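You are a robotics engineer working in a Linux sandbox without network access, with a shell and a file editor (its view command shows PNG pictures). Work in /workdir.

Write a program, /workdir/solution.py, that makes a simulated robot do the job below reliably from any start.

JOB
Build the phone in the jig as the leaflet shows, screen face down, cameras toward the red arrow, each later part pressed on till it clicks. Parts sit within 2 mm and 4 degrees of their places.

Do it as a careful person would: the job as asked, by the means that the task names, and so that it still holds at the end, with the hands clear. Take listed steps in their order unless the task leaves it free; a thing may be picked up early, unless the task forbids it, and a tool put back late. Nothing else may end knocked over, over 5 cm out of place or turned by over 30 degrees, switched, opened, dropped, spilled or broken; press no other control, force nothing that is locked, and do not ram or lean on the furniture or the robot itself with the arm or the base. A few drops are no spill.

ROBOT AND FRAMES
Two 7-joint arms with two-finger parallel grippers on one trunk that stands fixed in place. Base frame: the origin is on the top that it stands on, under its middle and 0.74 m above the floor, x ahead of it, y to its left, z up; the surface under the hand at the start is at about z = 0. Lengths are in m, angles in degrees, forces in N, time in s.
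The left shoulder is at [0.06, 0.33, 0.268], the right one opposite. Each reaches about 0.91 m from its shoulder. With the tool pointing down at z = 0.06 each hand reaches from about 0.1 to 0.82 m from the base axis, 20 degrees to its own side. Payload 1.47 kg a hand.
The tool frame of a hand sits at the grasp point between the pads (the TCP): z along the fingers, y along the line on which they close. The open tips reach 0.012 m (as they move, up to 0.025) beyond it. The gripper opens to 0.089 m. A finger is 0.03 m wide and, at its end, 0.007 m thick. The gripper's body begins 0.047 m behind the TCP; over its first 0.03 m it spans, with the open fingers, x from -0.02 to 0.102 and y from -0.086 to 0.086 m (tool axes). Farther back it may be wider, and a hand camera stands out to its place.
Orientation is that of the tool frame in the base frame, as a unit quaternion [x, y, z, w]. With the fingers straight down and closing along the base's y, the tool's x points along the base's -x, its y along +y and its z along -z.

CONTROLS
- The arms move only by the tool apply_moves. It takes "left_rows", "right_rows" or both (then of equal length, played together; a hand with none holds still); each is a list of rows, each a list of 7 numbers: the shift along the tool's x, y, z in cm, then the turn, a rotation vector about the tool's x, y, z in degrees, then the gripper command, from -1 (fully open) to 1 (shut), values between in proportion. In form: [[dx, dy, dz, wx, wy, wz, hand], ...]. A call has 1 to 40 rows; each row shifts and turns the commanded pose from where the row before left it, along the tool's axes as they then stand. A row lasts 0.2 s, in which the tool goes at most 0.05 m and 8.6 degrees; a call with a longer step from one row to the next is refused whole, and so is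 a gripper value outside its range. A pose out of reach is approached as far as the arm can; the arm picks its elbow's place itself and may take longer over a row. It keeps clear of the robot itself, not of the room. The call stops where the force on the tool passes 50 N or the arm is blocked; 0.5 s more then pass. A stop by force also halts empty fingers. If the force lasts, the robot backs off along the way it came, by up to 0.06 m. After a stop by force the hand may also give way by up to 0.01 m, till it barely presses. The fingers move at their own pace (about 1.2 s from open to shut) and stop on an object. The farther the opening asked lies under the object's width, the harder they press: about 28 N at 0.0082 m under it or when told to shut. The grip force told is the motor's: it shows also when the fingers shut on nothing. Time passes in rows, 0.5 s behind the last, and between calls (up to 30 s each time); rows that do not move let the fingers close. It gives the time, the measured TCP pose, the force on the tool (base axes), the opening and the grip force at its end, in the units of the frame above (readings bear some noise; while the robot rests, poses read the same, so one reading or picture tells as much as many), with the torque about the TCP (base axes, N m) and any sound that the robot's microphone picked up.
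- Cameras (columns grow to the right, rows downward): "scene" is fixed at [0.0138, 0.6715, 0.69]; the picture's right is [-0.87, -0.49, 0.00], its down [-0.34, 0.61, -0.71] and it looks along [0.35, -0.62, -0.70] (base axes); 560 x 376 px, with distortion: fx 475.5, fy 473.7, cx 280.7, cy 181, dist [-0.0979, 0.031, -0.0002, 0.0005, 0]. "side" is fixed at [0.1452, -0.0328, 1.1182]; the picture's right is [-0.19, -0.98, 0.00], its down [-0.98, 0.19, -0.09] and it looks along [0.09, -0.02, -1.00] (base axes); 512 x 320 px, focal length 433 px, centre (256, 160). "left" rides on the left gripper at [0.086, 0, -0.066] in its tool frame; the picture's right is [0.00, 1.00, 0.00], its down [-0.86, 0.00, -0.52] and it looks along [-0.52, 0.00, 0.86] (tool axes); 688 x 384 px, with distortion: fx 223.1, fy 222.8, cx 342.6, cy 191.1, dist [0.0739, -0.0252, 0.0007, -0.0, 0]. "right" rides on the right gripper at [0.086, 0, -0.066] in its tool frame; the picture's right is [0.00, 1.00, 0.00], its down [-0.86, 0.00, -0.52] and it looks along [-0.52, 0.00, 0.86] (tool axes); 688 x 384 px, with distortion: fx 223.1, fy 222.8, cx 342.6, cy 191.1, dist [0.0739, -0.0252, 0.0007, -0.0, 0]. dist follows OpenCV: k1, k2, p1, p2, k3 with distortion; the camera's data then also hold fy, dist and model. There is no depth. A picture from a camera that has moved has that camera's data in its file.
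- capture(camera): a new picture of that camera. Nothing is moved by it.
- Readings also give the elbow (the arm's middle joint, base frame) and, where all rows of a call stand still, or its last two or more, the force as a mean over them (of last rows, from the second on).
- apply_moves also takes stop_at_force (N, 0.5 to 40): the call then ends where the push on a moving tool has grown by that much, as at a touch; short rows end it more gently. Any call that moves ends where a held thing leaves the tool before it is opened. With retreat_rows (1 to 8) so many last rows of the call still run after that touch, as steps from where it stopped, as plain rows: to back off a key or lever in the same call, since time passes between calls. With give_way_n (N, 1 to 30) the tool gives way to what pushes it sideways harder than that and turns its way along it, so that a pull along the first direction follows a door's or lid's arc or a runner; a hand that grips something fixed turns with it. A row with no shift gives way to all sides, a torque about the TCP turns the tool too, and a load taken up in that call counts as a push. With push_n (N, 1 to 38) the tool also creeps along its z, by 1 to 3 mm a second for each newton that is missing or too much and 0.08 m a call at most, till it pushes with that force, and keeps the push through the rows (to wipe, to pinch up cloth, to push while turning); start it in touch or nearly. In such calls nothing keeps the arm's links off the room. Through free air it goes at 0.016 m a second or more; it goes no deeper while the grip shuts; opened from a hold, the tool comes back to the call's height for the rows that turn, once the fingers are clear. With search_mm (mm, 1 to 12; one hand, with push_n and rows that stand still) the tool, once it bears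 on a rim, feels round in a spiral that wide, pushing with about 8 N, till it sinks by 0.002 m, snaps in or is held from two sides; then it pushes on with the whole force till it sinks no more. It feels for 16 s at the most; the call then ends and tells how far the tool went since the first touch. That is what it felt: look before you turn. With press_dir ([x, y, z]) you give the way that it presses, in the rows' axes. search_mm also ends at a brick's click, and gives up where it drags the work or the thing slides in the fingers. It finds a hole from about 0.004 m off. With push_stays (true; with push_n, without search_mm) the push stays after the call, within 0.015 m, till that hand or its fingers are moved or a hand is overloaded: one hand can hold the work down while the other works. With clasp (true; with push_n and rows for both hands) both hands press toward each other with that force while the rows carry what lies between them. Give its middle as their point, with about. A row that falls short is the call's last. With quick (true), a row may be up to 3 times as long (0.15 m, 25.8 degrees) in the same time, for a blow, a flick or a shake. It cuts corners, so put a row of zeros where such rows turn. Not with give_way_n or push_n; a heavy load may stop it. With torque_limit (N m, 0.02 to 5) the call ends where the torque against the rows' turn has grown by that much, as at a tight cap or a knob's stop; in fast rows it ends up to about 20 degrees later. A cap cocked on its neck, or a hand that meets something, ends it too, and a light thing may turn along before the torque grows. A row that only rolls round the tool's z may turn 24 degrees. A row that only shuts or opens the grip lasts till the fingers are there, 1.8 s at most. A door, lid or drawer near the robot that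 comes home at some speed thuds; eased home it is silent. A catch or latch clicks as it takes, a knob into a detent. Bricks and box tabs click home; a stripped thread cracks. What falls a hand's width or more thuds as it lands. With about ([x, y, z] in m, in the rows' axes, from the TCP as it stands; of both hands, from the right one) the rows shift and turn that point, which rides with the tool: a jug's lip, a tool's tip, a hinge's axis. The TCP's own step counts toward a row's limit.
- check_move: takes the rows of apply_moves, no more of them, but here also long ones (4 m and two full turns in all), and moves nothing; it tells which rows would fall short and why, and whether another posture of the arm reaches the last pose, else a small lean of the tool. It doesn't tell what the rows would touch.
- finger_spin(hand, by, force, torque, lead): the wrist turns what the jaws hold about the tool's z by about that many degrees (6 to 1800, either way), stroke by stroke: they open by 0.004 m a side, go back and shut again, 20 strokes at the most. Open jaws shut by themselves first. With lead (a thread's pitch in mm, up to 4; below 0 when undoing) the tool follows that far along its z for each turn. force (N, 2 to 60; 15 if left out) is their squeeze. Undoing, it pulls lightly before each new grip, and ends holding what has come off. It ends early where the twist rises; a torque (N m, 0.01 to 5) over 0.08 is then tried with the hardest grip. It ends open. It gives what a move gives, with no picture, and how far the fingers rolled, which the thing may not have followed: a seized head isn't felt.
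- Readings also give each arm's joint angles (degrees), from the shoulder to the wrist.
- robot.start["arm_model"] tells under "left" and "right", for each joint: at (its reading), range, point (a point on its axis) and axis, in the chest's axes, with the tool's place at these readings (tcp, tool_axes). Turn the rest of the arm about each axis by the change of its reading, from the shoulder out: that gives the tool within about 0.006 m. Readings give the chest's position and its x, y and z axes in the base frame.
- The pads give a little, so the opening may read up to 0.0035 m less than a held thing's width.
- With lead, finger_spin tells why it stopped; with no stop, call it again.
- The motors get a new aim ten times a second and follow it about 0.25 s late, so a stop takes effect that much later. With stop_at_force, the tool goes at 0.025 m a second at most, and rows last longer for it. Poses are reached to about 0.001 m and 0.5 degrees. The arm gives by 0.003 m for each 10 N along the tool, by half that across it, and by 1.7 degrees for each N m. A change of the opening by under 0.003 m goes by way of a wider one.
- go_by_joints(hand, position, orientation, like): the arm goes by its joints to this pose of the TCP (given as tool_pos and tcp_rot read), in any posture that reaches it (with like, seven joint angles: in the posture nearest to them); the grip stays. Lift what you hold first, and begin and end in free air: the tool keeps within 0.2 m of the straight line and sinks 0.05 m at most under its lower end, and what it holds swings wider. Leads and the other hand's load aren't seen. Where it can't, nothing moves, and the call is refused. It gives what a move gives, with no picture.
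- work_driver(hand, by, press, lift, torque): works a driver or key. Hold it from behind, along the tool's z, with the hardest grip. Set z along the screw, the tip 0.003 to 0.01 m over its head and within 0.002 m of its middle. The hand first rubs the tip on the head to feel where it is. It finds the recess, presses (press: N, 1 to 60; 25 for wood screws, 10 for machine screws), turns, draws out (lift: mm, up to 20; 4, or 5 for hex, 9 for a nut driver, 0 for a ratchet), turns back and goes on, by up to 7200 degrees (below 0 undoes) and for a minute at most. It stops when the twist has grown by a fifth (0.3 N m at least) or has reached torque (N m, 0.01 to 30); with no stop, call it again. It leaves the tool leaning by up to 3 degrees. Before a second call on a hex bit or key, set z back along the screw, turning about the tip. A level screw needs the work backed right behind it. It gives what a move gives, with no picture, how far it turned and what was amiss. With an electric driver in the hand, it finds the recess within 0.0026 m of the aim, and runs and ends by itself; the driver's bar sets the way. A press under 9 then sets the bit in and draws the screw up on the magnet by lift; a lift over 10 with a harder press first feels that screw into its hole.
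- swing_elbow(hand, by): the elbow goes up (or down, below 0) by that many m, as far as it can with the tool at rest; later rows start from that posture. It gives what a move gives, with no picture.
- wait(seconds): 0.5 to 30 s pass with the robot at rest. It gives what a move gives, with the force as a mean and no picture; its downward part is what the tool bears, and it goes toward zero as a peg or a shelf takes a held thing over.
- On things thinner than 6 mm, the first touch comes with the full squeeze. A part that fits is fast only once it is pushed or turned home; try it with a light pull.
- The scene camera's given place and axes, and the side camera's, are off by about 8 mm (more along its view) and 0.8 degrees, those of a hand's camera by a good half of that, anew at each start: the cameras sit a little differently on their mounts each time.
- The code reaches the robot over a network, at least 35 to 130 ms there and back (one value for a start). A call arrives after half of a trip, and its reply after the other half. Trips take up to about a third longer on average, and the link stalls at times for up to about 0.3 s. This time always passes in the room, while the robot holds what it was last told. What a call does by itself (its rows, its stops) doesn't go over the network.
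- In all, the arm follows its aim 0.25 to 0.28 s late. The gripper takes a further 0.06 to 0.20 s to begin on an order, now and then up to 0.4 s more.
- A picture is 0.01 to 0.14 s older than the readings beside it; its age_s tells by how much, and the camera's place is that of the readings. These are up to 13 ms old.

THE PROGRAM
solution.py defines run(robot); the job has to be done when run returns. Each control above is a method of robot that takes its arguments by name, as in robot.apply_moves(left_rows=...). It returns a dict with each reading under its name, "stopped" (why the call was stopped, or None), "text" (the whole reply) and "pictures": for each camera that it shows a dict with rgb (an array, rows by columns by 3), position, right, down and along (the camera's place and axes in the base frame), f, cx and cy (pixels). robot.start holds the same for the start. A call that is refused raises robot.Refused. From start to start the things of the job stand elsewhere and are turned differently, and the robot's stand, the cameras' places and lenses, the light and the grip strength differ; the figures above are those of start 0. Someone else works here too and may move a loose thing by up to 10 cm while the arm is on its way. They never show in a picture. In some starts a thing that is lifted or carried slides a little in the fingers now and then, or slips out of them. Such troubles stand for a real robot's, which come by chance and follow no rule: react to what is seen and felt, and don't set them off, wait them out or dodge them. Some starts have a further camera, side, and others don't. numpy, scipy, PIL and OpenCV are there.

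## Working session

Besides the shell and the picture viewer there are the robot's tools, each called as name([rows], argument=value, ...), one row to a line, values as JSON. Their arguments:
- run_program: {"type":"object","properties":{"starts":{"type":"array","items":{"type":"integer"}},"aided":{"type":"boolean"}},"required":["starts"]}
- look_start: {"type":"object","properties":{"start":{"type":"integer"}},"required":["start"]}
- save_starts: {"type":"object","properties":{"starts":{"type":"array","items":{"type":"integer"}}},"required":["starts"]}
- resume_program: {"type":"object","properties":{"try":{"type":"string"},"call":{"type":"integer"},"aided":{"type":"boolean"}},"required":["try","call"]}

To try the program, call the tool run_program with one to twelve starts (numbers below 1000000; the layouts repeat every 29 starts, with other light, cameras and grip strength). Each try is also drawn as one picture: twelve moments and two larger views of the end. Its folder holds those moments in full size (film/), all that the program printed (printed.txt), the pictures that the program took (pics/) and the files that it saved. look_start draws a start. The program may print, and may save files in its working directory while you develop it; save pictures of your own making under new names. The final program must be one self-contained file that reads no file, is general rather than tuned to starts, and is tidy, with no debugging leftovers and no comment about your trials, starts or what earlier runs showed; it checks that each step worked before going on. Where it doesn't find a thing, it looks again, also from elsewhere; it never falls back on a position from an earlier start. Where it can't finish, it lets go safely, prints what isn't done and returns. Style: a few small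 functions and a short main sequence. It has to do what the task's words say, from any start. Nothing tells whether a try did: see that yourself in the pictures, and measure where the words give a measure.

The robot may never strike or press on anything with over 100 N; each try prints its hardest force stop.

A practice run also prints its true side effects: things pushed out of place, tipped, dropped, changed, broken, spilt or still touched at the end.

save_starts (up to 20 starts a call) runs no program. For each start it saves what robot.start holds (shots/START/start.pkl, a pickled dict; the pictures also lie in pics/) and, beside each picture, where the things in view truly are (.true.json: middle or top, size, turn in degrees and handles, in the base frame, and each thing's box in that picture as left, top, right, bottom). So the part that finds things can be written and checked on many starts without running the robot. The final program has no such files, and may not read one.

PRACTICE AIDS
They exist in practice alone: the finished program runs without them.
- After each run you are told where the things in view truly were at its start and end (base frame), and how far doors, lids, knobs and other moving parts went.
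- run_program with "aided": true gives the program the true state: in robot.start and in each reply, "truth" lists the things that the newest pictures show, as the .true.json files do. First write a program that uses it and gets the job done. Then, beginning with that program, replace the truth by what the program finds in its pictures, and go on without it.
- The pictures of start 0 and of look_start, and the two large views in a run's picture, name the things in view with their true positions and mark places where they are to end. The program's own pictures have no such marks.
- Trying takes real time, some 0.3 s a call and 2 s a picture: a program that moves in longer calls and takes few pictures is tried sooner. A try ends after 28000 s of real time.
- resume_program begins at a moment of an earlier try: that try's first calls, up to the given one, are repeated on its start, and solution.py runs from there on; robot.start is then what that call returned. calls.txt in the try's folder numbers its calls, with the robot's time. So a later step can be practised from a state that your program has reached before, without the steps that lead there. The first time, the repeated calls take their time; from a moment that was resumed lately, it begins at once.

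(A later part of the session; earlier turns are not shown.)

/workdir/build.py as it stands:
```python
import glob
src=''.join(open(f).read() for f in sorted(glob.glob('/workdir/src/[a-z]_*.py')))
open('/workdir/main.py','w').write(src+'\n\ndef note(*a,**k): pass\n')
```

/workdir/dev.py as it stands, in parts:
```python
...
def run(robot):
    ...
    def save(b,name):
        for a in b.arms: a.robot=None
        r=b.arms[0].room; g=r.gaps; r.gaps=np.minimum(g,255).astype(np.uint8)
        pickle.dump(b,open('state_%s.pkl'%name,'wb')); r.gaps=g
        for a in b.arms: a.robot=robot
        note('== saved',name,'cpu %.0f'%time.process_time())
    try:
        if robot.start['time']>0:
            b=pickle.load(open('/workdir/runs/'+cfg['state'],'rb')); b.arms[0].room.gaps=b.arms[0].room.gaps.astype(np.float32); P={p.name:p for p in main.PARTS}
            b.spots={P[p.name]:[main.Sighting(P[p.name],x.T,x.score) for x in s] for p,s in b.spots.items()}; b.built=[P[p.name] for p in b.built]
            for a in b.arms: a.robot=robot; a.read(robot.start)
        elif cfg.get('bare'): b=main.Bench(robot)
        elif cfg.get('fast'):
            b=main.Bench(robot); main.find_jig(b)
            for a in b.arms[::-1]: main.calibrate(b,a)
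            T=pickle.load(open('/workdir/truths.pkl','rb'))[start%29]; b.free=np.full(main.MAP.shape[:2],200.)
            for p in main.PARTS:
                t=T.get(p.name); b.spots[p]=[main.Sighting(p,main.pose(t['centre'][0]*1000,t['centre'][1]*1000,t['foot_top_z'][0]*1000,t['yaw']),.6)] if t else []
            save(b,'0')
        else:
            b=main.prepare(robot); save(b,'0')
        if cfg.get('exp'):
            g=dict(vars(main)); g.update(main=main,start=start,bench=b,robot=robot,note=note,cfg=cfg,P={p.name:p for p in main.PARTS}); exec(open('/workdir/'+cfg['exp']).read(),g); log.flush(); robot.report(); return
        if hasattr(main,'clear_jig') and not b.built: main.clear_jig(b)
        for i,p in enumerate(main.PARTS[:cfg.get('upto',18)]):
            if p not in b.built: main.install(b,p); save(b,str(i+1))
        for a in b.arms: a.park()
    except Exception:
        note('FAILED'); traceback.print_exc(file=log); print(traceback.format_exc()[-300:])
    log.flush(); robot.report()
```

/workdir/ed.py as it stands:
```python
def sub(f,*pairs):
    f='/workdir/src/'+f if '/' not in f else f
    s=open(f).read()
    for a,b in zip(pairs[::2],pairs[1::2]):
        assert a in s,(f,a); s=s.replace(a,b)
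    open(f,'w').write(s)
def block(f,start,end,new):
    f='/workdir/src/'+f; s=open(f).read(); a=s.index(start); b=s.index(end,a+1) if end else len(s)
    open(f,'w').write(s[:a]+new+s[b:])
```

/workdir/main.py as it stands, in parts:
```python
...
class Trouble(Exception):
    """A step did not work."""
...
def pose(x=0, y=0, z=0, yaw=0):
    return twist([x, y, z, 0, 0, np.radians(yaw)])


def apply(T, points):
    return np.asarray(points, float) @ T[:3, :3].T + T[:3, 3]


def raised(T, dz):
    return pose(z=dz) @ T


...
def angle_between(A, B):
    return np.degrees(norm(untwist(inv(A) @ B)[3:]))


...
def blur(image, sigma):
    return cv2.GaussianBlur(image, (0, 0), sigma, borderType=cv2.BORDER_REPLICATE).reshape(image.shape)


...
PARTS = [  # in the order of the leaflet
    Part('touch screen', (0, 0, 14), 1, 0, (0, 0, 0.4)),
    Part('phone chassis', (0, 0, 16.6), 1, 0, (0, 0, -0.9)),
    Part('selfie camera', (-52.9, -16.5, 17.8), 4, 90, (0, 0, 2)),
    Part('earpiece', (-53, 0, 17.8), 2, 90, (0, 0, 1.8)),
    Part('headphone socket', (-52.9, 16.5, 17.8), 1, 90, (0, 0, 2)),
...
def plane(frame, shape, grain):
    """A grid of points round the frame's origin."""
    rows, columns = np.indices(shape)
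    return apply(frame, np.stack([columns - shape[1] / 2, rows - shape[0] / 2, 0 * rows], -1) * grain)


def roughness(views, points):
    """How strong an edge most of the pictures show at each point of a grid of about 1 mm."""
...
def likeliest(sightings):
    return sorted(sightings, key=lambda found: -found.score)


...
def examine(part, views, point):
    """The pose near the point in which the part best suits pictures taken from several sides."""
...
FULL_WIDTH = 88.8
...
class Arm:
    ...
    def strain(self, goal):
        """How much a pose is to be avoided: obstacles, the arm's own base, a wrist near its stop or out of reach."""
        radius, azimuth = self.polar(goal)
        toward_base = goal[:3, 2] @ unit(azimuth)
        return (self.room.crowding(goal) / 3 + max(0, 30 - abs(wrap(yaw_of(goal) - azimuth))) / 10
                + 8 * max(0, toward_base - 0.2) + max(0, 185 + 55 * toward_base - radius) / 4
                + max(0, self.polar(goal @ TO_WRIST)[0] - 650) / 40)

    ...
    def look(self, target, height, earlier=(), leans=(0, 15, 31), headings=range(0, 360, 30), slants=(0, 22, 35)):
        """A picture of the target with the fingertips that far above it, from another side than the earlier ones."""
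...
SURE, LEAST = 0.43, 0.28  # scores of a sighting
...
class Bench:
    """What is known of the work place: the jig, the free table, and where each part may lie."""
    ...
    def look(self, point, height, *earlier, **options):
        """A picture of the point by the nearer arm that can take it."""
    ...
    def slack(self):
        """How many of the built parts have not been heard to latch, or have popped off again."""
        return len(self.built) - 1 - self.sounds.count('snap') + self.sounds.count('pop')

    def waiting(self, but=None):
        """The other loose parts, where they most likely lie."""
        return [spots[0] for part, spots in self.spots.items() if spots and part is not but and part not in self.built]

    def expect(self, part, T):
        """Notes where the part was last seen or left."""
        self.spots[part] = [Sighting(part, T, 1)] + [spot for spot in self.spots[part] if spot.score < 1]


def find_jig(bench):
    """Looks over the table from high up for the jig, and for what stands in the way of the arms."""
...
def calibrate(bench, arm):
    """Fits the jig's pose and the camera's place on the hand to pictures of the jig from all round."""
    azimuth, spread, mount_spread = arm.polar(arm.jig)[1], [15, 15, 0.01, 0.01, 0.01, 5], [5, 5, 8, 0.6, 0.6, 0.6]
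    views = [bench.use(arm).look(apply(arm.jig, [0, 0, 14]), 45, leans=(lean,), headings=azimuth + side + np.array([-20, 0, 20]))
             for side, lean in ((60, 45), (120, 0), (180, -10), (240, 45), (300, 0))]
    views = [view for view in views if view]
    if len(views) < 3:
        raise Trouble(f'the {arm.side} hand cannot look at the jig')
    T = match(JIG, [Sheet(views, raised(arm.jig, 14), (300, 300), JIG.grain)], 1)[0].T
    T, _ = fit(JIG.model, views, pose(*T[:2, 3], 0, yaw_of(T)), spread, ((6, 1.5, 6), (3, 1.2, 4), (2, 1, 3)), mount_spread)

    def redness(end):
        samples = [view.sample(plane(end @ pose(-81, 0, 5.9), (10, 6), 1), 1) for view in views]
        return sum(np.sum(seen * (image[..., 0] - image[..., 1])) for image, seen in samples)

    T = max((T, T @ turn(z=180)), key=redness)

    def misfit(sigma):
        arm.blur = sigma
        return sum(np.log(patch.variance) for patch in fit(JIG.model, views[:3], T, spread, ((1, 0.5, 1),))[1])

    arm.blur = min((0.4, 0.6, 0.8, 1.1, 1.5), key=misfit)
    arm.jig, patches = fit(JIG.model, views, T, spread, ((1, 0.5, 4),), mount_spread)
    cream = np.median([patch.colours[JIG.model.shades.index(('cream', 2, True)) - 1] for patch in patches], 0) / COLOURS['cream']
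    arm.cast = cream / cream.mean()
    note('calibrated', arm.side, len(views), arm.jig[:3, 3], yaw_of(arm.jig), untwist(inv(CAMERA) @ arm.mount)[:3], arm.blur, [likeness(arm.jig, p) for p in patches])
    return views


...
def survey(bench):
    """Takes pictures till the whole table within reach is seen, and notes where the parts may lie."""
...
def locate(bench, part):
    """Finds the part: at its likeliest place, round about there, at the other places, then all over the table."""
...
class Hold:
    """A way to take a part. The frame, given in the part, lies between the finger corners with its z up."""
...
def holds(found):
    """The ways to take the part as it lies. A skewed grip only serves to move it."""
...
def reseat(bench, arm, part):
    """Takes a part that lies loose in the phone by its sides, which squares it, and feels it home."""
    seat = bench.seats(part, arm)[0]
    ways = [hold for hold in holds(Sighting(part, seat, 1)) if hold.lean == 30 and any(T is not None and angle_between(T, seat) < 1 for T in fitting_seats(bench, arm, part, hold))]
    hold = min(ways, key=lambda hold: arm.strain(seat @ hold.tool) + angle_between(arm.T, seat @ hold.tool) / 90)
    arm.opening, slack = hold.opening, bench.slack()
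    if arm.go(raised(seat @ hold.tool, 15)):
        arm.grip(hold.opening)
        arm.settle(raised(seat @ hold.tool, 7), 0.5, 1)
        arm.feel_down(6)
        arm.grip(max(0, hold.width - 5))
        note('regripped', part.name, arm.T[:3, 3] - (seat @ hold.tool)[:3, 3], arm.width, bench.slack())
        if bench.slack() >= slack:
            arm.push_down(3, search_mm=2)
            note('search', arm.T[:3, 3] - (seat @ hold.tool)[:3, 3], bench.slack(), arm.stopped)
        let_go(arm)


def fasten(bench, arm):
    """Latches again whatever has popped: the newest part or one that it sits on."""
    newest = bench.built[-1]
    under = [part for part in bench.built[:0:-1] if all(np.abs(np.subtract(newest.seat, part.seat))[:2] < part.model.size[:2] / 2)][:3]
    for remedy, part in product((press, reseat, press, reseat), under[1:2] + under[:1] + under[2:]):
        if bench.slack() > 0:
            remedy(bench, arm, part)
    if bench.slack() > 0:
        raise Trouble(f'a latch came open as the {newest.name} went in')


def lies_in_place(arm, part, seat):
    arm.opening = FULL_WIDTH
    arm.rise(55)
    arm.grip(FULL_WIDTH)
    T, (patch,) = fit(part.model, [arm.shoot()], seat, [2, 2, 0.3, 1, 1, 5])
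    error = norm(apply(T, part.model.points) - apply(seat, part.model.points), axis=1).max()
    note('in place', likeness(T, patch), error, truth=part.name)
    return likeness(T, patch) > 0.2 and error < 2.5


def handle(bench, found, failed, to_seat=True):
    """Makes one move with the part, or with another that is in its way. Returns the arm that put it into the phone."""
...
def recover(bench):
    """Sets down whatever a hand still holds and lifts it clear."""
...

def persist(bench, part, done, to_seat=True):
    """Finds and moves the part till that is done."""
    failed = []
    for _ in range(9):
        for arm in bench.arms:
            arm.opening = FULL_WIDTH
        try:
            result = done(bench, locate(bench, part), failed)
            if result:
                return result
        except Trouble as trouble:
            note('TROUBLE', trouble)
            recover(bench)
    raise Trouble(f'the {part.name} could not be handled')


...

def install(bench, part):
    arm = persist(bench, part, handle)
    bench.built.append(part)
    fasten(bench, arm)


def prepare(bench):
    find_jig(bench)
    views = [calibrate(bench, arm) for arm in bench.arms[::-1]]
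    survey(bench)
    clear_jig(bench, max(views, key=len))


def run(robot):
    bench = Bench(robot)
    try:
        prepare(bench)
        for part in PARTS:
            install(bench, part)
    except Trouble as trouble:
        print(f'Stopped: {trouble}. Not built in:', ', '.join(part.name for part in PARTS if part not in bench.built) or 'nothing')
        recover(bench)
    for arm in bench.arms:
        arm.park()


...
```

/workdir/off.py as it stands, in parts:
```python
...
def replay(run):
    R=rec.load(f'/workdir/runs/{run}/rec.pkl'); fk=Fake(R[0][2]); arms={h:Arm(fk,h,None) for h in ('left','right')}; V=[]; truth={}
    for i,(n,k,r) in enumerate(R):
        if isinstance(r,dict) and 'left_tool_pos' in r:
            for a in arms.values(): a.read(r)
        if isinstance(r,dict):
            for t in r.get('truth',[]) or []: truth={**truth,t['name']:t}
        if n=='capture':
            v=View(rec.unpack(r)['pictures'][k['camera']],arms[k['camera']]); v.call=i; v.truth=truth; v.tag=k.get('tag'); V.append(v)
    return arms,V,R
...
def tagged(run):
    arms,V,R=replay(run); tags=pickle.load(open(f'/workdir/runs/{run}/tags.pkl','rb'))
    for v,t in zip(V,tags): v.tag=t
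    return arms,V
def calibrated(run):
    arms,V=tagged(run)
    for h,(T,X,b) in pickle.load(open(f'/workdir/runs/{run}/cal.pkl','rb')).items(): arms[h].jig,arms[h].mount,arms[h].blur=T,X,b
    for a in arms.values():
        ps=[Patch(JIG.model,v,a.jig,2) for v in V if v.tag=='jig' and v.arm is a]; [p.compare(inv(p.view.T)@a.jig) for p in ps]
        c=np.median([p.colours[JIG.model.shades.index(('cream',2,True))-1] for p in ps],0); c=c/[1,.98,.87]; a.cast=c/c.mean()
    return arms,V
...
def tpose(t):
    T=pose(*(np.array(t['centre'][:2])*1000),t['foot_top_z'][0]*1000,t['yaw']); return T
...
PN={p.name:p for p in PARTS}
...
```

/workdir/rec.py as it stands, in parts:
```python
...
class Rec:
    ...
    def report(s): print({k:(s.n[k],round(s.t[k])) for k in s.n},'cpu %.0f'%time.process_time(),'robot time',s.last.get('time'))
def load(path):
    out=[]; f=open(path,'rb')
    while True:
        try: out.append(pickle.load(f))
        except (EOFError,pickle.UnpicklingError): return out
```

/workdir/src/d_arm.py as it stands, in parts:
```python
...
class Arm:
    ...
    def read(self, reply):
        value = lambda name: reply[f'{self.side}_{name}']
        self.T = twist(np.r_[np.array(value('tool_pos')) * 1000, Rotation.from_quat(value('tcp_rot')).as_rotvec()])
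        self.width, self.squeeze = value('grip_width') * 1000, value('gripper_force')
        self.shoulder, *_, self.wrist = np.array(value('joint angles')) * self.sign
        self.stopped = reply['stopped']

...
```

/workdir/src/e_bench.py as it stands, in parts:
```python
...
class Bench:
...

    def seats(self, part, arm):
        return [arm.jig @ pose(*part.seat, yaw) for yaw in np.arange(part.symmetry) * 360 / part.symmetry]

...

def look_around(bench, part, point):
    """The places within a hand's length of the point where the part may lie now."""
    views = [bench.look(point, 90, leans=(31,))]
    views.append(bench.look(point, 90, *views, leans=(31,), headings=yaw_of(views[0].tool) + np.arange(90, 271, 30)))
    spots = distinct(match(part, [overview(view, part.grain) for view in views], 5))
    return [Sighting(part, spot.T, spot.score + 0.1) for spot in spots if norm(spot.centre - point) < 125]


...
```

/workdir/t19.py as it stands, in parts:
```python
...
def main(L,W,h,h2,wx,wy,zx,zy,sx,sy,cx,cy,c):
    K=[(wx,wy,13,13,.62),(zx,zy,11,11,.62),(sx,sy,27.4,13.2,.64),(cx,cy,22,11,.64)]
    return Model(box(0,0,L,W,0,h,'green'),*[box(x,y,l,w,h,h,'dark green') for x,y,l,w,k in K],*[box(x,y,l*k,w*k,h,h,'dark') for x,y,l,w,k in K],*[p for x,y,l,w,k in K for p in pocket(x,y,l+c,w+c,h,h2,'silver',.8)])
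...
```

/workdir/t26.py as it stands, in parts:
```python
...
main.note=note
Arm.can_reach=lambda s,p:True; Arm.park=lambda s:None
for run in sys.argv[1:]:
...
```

```bash
cd /workdir && export OMP_NUM_THREADS=1 OPENBLAS_NUM_THREADS=1; python - <<'E'
from ed import *
block('f_hands.py','    ways = [hold for hold in holds(Sighting','    arm.opening, slack = hold','''    width = part.waist or part.model.size[int(not part.across)]
    hold = min((Hold(pose(*part.grip, part.across + way), width, 30) for way in (0, 180)),
               key=lambda hold: arm.strain(seat @ hold.tool) + angle_between(arm.T, seat @ hold.tool) / 90)
''')
block('f_hands.py','    newest = bench.built[-1]','def lies_in_place','''    stack = bench.built[-1:]
    for part in bench.built[:0:-1]:
        offset = np.subtract(stack[-1].seat, part.seat)
        if offset[2] > 0 and all(np.abs(offset[:2]) < part.model.size[:2] / 2):
            stack.append(part)
    for remedy, part in product((press, reseat, press, reseat), stack[1:2] + stack[:1] + stack[2:]):
        if bench.slack() > 0:
            remedy(bench, arm, part)
    if bench.slack() > 0:
        raise Trouble(f'a latch came open as the {stack[0].name} went in')


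''')
block('f_hands.py','def persist(','def install(','''def persist(bench, part, step):
    """Finds the part and tries the step on it, till that succeeds."""
    failed = []
    for _ in range(9):
        for arm in bench.arms:
            arm.opening = FULL_WIDTH
        try:
            result = step(bench, locate(bench, part), failed)
            if result:
                return result
        except Trouble as trouble:
            note('TROUBLE', trouble)
            recover(bench)
    raise Trouble(f'the {part.name} could not be handled')


def in_the_way(bench, points):
    """Whether any of the points lies where the phone or the fingers that build it will be."""
    x, y, z = np.abs(apply(inv(bench.arms[0].jig), points)).T
    return np.any((x < 70) & (y < 46) & (z > 13.5))


def move_aside(bench, found, failed):
    return not in_the_way(bench, found.outline) or handle(bench, found, failed, to_seat=False)


def stray_part(views):
    """The small part that the pictures show on the jig's bed, if there is one."""
    bed = plane(raised(views[0].arm.jig, 15), (50, 114), 1)
    edges = blur(np.float32(roughness(views, bed)), 3)
    note('bed', edges.max())
    if edges.max() > 0.035:
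        point = bed[np.unravel_index(np.argmax(edges), edges.shape)]
        found = likeliest(examine(part, views[:3], point) for part in PARTS if part.length < 60)[0]
        note('in the bed', found.part.name, found.score, found.centre, truth=found.part.name)
        if found.score > LEAST:
            return found
    return None


def clear_jig(bench):
    """Moves loose parts out of the jig."""
    middle = apply(bench.arms[0].jig, [0, 0, 14])
    for spot in bench.waiting():
        if in_the_way(bench, spot.outline + [0, 0, 20]):
            persist(bench, spot.part, move_aside)
    for _ in range(4):
        views = []
        for _ in range(3):
            views.append(bench.look(middle, 50, *views, leans=(15, 31), slants=(22, 35)))
        found = stray_part(views)
        if not found:
            return
        bench.expect(found.part, found.T)
        persist(bench, found.part, move_aside)
    raise Trouble('the jig could not be cleared')


''')
block('f_hands.py','def prepare(','def run(','''def prepare(bench):
    find_jig(bench)
    for arm in bench.arms[::-1]:
        calibrate(bench, arm)
    survey(bench)
    clear_jig(bench)


''')
sub('e_bench.py',"for p in patches])\n    return views\n","for p in patches])\n")
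sub('/workdir/off.py',"Arm(fk,h,None)","Arm(fk,h,None,[])")
E
python build.py; cat > t33.py <<'E'
from off import *
import main,dev
T=pickle.load(open('truths.pkl','rb'))
def note(*a,truth=None): print('  ',' '.join(dev.fmt(v) for v in a))
main.note=note
for s in range(29):
    j=[t for n,t in T[s].items() if 'jig' in n]
    if not j: continue
    J=tpose(j[0]); 
    L=[(n,np.round(apply(inv(J),np.array(t['centre'])*1000)).astype(int).tolist(),t['tilt']) for n,t in T[s].items() if n in PN and norm(np.array(t['centre'][:2])-j[0]['centre'][:2])<.085]
    if L: print(s,L)
for run in sys.argv[1:]:
    arms,V=tagged(run)
    for h,a in arms.items():
        vs=[v for v in V if v.tag=='jig' and v.arm is a]
        if not vs: continue
        a.look=lambda *x,it=iter(vs+[None]*5),**k:next(it)
        j=[t for n,t in T[int(run.split('start')[1])%29].items() if 'jig' in n][0]; a.jig=tpose(j); a.jig[2,3]=0
        b=Bench.__new__(Bench); b.use=lambda a:a
        main.note=lambda *a,**k:None; calibrate(b,a); main.note=note
        print(run,h); t=time.time(); stray_part(vs[:3]); print('   %.0f s'%(time.time()-t))
E
python t33.py 020_start0 020_start6 020_start24 021_start7 021_start16 021_start28 021_start3 021_start1
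```

```text
Traceback (most recent call last):
  File "/workdir/t33.py", line 18, in <module>
    j=[t for n,t in T[int(run.split('start')[1])%29].items() if 'jig' in n][0]; a.jig=tpose(j); a.jig[2,3]=0
      ~~~~~~~~~~~~~~~~~~~~~~~~~~~~~~~~~~~~~~~~~~~~~~~~~~~~~~~~~~~~~~~~~~~~~^^^
IndexError: list index out of range
```

```bash
cd /workdir && export OMP_NUM_THREADS=1 OPENBLAS_NUM_THREADS=1; python -c "
import pickle; T=pickle.load(open('truths.pkl','rb')); print([ (k) for k in T[0]]); print([v for k,v in T[0].items() if 'fix' in k or 'nest' in k or 'cradle' in k])"; ls runs/020_start0 runs/021_start7
```

```text
['touch screen', 'phone chassis', 'headphone socket', 'earpiece', 'selfie camera', 'port board', 'loudspeaker', 'vibration motor', 'mainboard', 'wide camera', 'zoom camera', 'chip shield', 'card reader', 'pouch battery', 'board cover', 'speaker cover', 'camera bezel']
[]
runs/020_start0:
cal.pkl
calls.txt
film
film.png
log.txt
pics
printed.txt
rec.pkl
solution.py
tags.pkl

runs/021_start7:
cal.pkl
calls.txt
film
film.png
log.txt
pics
printed.txt
rec.pkl
solution.py
tags.pkl
```

```bash
cd /workdir && export OMP_NUM_THREADS=1 OPENBLAS_NUM_THREADS=1; cat > t33.py <<'E'
from off import *
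import main,dev
T=pickle.load(open('truths.pkl','rb'))
def note(*a,truth=None): print('  ',' '.join(dev.fmt(v) for v in a))
main.note=note
for run in sys.argv[1:]:
    arms,V=calibrated(run); s=int(run.split('start')[1])%29; J=arms['left'].jig
    print(run,[(n,np.round(apply(inv(J),np.array(t['centre'])*1000)).astype(int).tolist(),t['tilt']) for n,t in T[s].items() if n in PN and norm(np.array(t['centre'][:2])*1000-J[:2,3])<95])
    for h,a in arms.items():
        vs=[v for v in V if v.tag=='jig' and v.arm is a]
        t=time.time(); stray_part(vs[:3]); print('   %.0f s'%(time.time()-t))
E
python t33.py 020_start0 020_start6 020_start24 021_start7 021_start16 021_start28 021_start3 021_start1
```

```text
020_start0 [('speaker cover', [-38, 66, 6], 7)]
   bed 0.02
   0 s
   bed 0.02
   0 s
020_start6 [('earpiece', [-95, 1, 5], 90), ('loudspeaker', [-7, -42, 13], 30), ('vibration motor', [10, 6, 17], 0)]
   bed 0.14
   in the bed vibration motor 0.62 [318.6 20.6 14.6]
   17 s
   bed 0.14
   in the bed vibration motor 0.58 [318.1 19.6 14.8]
   18 s
020_start24 [('selfie camera', [-24, 21, 16], 0)]
   bed 0.21
   in the bed selfie camera 0.51 [334.1 153.7 17.6]
   20 s
   bed 0.20
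   in the bed selfie camera 0.60 [333.6 153.4 16.3]
   22 s
021_start7 [('earpiece', [18, -5, 16], 0), ('loudspeaker', [-13, 94, 2], 0)]
   bed 0.39
   in the bed earpiece 0.57 [306.1 12.4 9.3]
   21 s
   bed 0.31
   in the bed earpiece 0.67 [308.3 11.1 15.5]
   22 s
021_start16 [('wide camera', [-22, -33, 15], 0)]
   bed 0.04
   in the bed wide camera 0.67 [280.2 52.7 17.6]
   23 s
   bed 0.06
   in the bed wide camera 0.63 [280.1 52.5 17.0]
   23 s
021_start28 [('wide camera', [52, -19, 16], 0)]
   bed 0.24
   in the bed chip shield 0.22 [284.6 -2.6 9.2]
   25 s
   bed 0.22
   in the bed wide camera 0.51 [294.4 -20.0 19.2]
   30 s
021_start3 []
   bed 0.02
   0 s
   bed 0.02
   0 s
021_start1 [('wide camera', [28, 64, 8], 90), ('speaker cover', [53, -52, 7], 7)]
   bed 0.01
   0 s
   bed 0.02
   0 s
```

```bash
cd /workdir && export OMP_NUM_THREADS=1 OPENBLAS_NUM_THREADS=1; python - <<'E'
from ed import *
block('f_hands.py','def stray_part(','def install(','''def clear_jig(bench):
    """Moves loose parts out of the jig: those known to lie there, then whatever else shows on its plain bed."""
    for spot in bench.waiting():
        if in_the_way(bench, spot.outline + [0, 0, 20]):
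            persist(bench, spot.part, move_aside)
    bed = plane(raised(bench.arms[0].jig, 15), (50, 114), 1)
    for _ in range(4):
        edges = blur(np.float32(roughness(bench.look_round(bed[25, 57], 50), bed)), 3)
        note('bed', edges.max())
        if edges.max() < 0.035:
            return
        point = bed[np.unravel_index(np.argmax(edges), edges.shape)]
        views = bench.look_round(point, 30)
        found = likeliest(examine(part, views, point) for part in PARTS if part.length < 60)[0]
        note('in the bed', found.part.name, found.score, found.centre, truth=found.part.name)
        if found.score > LEAST:
            bench.expect(found.part, found.T)
            persist(bench, found.part, move_aside)


''')
sub('e_bench.py','''    def seats(self''','''    def look_round(self, point, height):
        """Three pictures of the point from different sides."""
        views = []
        for _ in range(3):
            views.append(self.look(point, height, *views, slants=(22, 35)))
        return views

    def seats(self''',"def look_around(","def spots_near(","look_around(bench","spots_near(bench")
sub('/workdir/dev.py',"b=main.prepare(robot); save","b=main.Bench(robot); main.prepare(b); save","        if hasattr(main,'clear_jig') and not b.built: main.clear_jig(b)\n","",
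"    except Exception:\n        note('FAILED'); traceback.print_exc(file=log); print(traceback.format_exc()[-300:])","    except Exception:\n        note('FAILED'); traceback.print_exc(file=log); print(traceback.format_exc()[-200:])",
"    log.flush(); robot.report()\n","    log.flush(); robot.report(); import resource; print('MB',resource.getrusage(0).ru_maxrss//1000)\n")
sub('/workdir/t26.py',"Arm.park=lambda s:None","Arm.park=lambda s:None; Arm.straighten=lambda s:None")
E
python build.py; timeout 550 python t26.py 020_start24 2>&1 | cut -c1-200 | tail -70
```

```text
   plan phone chassis right 1.32 lean 30 0 0 headings 77.70 90.11 True 0
    [] 4.9 4.9 6.4
selfie camera [334. 154.  16.] 0 [0]
   examined selfie camera 2 0.48 [333.6 153.6 16.7] 10.17 0.00
   examined selfie camera 3 0.49 [333.6 153.7 16.6] 10.81 0.00
   plan selfie camera left 1.30 lean 30 0 0 headings 10.81 -0.03 True 0
    [] 4.1 4.1 6.1
earpiece [217.  96.   2.] 0 [0]
   examined earpiece 2 0.79 [217.2 95.9 2.3] 69.06 0.00
   plan earpiece left 1.43 lean 30 0 0 headings -20.94 -0.03 True 0
    [] 1.3 1.3 3.3
headphone socket [298. 472.  16.] 0 [0]
   examined headphone socket 2 0.72 [297.9 472.1 15.6] -95.65 0.00
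   plan headphone socket left 2.24 lean 30 0 0 headings -5.65 -0.03 True 0
    [] 1.7 1.7 3.4
port board [340. 351.  15.] 0 [0]
   examined port board 2 0.64 [340.3 350.8 14.6] -96.65 0.00
   plan port board left 3.93 lean 30 0 0 headings -96.65 -90.03 True 0
    [] 1.0 1.0 2.5
vibration motor [430. 398.   8.] 0 [0]
   examined vibration motor 2 0.49 [430.1 398.4 7.4] 16.69 16.04
   examined vibration motor 3 0.44 [429.9 397.7 8.1] 11.58 0.00
   plan vibration motor left 1.43 lean 18 0 0 headings -48.42 -0.03 True 0
    ['camera bezel'] 3.4 4.3 6.2
loudspeaker [497. 359.   8.] 0 [0]
   examined loudspeaker 2 0.78 [497.2 358.9 8.5] 141.16 0.00
   plan loudspeaker left 12.87 lean 45 0 0 headings -128.84 179.97 True 0
    [] 1.9 1.9 3.8
mainboard [ 188. -185.   15.] 0 [0]
   examined mainboard 2 0.67 [188.8 -184.7 13.5] -102.43 3.37
   plan mainboard right 3.16 lean 18 0 0 headings 77.57 90.11 True 0
    [] 2.4 2.4 4.4
zoom camera [442. 149.   2.] 0 [0]
   examined zoom camera 2 0.68 [441.9 148.9 2.3] 58.70 0.00
   plan zoom camera left 0.67 lean 30 0 0 headings -121.30 -90.03 True 0
    [] 0.9 0.9 3.5
wide camera [343. 305.   2.] 180 [0]
   examined wide camera 2 0.74 [342.7 305.5 1.7] -95.12 180.00
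   examined wide camera 3 0.67 [342.7 305.4 1.5] -94.99 180.00
   plan wide camera left 9.81 lean 30 0 0 headings -94.99 -0.00 False 0
    [] 1.9 1.9 3.3
card reader [465. 453.  15.] 0 [0]
   examined card reader 2 0.54 [464.7 452.9 14.6] 83.51 0.00
   plan card reader left 1.19 lean 30 0 0 headings -96.49 -90.03 True 0
    [] 0.5 0.5 2.4
chip shield [396. 344.  15.] 0 [0]
   examined chip shield 2 0.75 [396.0 344.5 14.5] 83.40 0.00
   plan chip shield left 3.55 lean 18 0 0 headings 173.40 -0.03 True 0
    [] 0.6 0.6 2.5
pouch battery [ 276. -204.   16.] 0 [0]
   examined pouch battery 2 1.05 [276.7 -204.2 14.9] -102.33 0.00
   plan pouch battery right 1.62 lean 30 0 0 headings 77.67 90.11 True 0
    [] 2.2 2.2 4.0
speaker cover [114. 401.   3.] 0 [0]
   examined speaker cover 2 1.03 [113.8 400.9 3.4] 76.75 0.00
   plan speaker cover right 13.87 lean 45 0 0 headings 76.75 90.11 True 0
    [] 1.2 1.2 3.2
board cover [ 590. -145.    4.] 0 [0]
   examined board cover 2 0.95 [589.4 -145.0 3.7] -34.02 0.00
   plan board cover right 14.83 lean 30 0 0 headings 145.98 90.11 True 0
    [] 3.0 3.0 5.0
back shell [471.  52.   6.] 0 [0]
   examined back shell 2 0.95 [471.0 52.0 5.3] 52.46 0.02
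   plan back shell left 6.25 lean 45 0 0 headings -127.54 89.97 True 0
    [] 4.8 4.8 6.4
camera bezel [458. 395.  15.] 0 [0]
   examined camera bezel 2 0.61 [457.4 395.1 16.1] 83.38 0.00
   plan camera bezel left 4.00 lean 30 0 0 headings 83.38 -90.03 True 0
    ['vibration motor'] 0.9 1.3 3.2
324.584
```

```bash
cd /workdir && python - <<'E'
from ed import *
sub('/workdir/dev.py',"            if p not in b.built: main.install(b,p); save(b,str(i+1))\n","""            if p in b.built: continue
            try: main.install(b,p); note('== built',p.name,'cpu %.0f'%time.process_time(),'t',robot.last['time'])
            except main.Trouble as e:
                note('GAVE UP',e); print('GAVE UP',e); main.recover(b); b.sounds+=['snap']*max(0,b.slack())
                if i<2: break
""","for a in b.arms: a.robot=robot; a.read(robot.start)","for a in b.arms: a.robot=robot; a.read(robot.start)")
E
echo '{"upto":18}' > cfg.json; free -m; cat solution.py
```

```text
               total        used        free      shared  buff/cache   available
Mem:            3987         347        3319          13         544        3639
Swap:              0           0           0
import sys; sys.path.insert(0,'/workdir')
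import dev
def run(robot): dev.run(robot)
```

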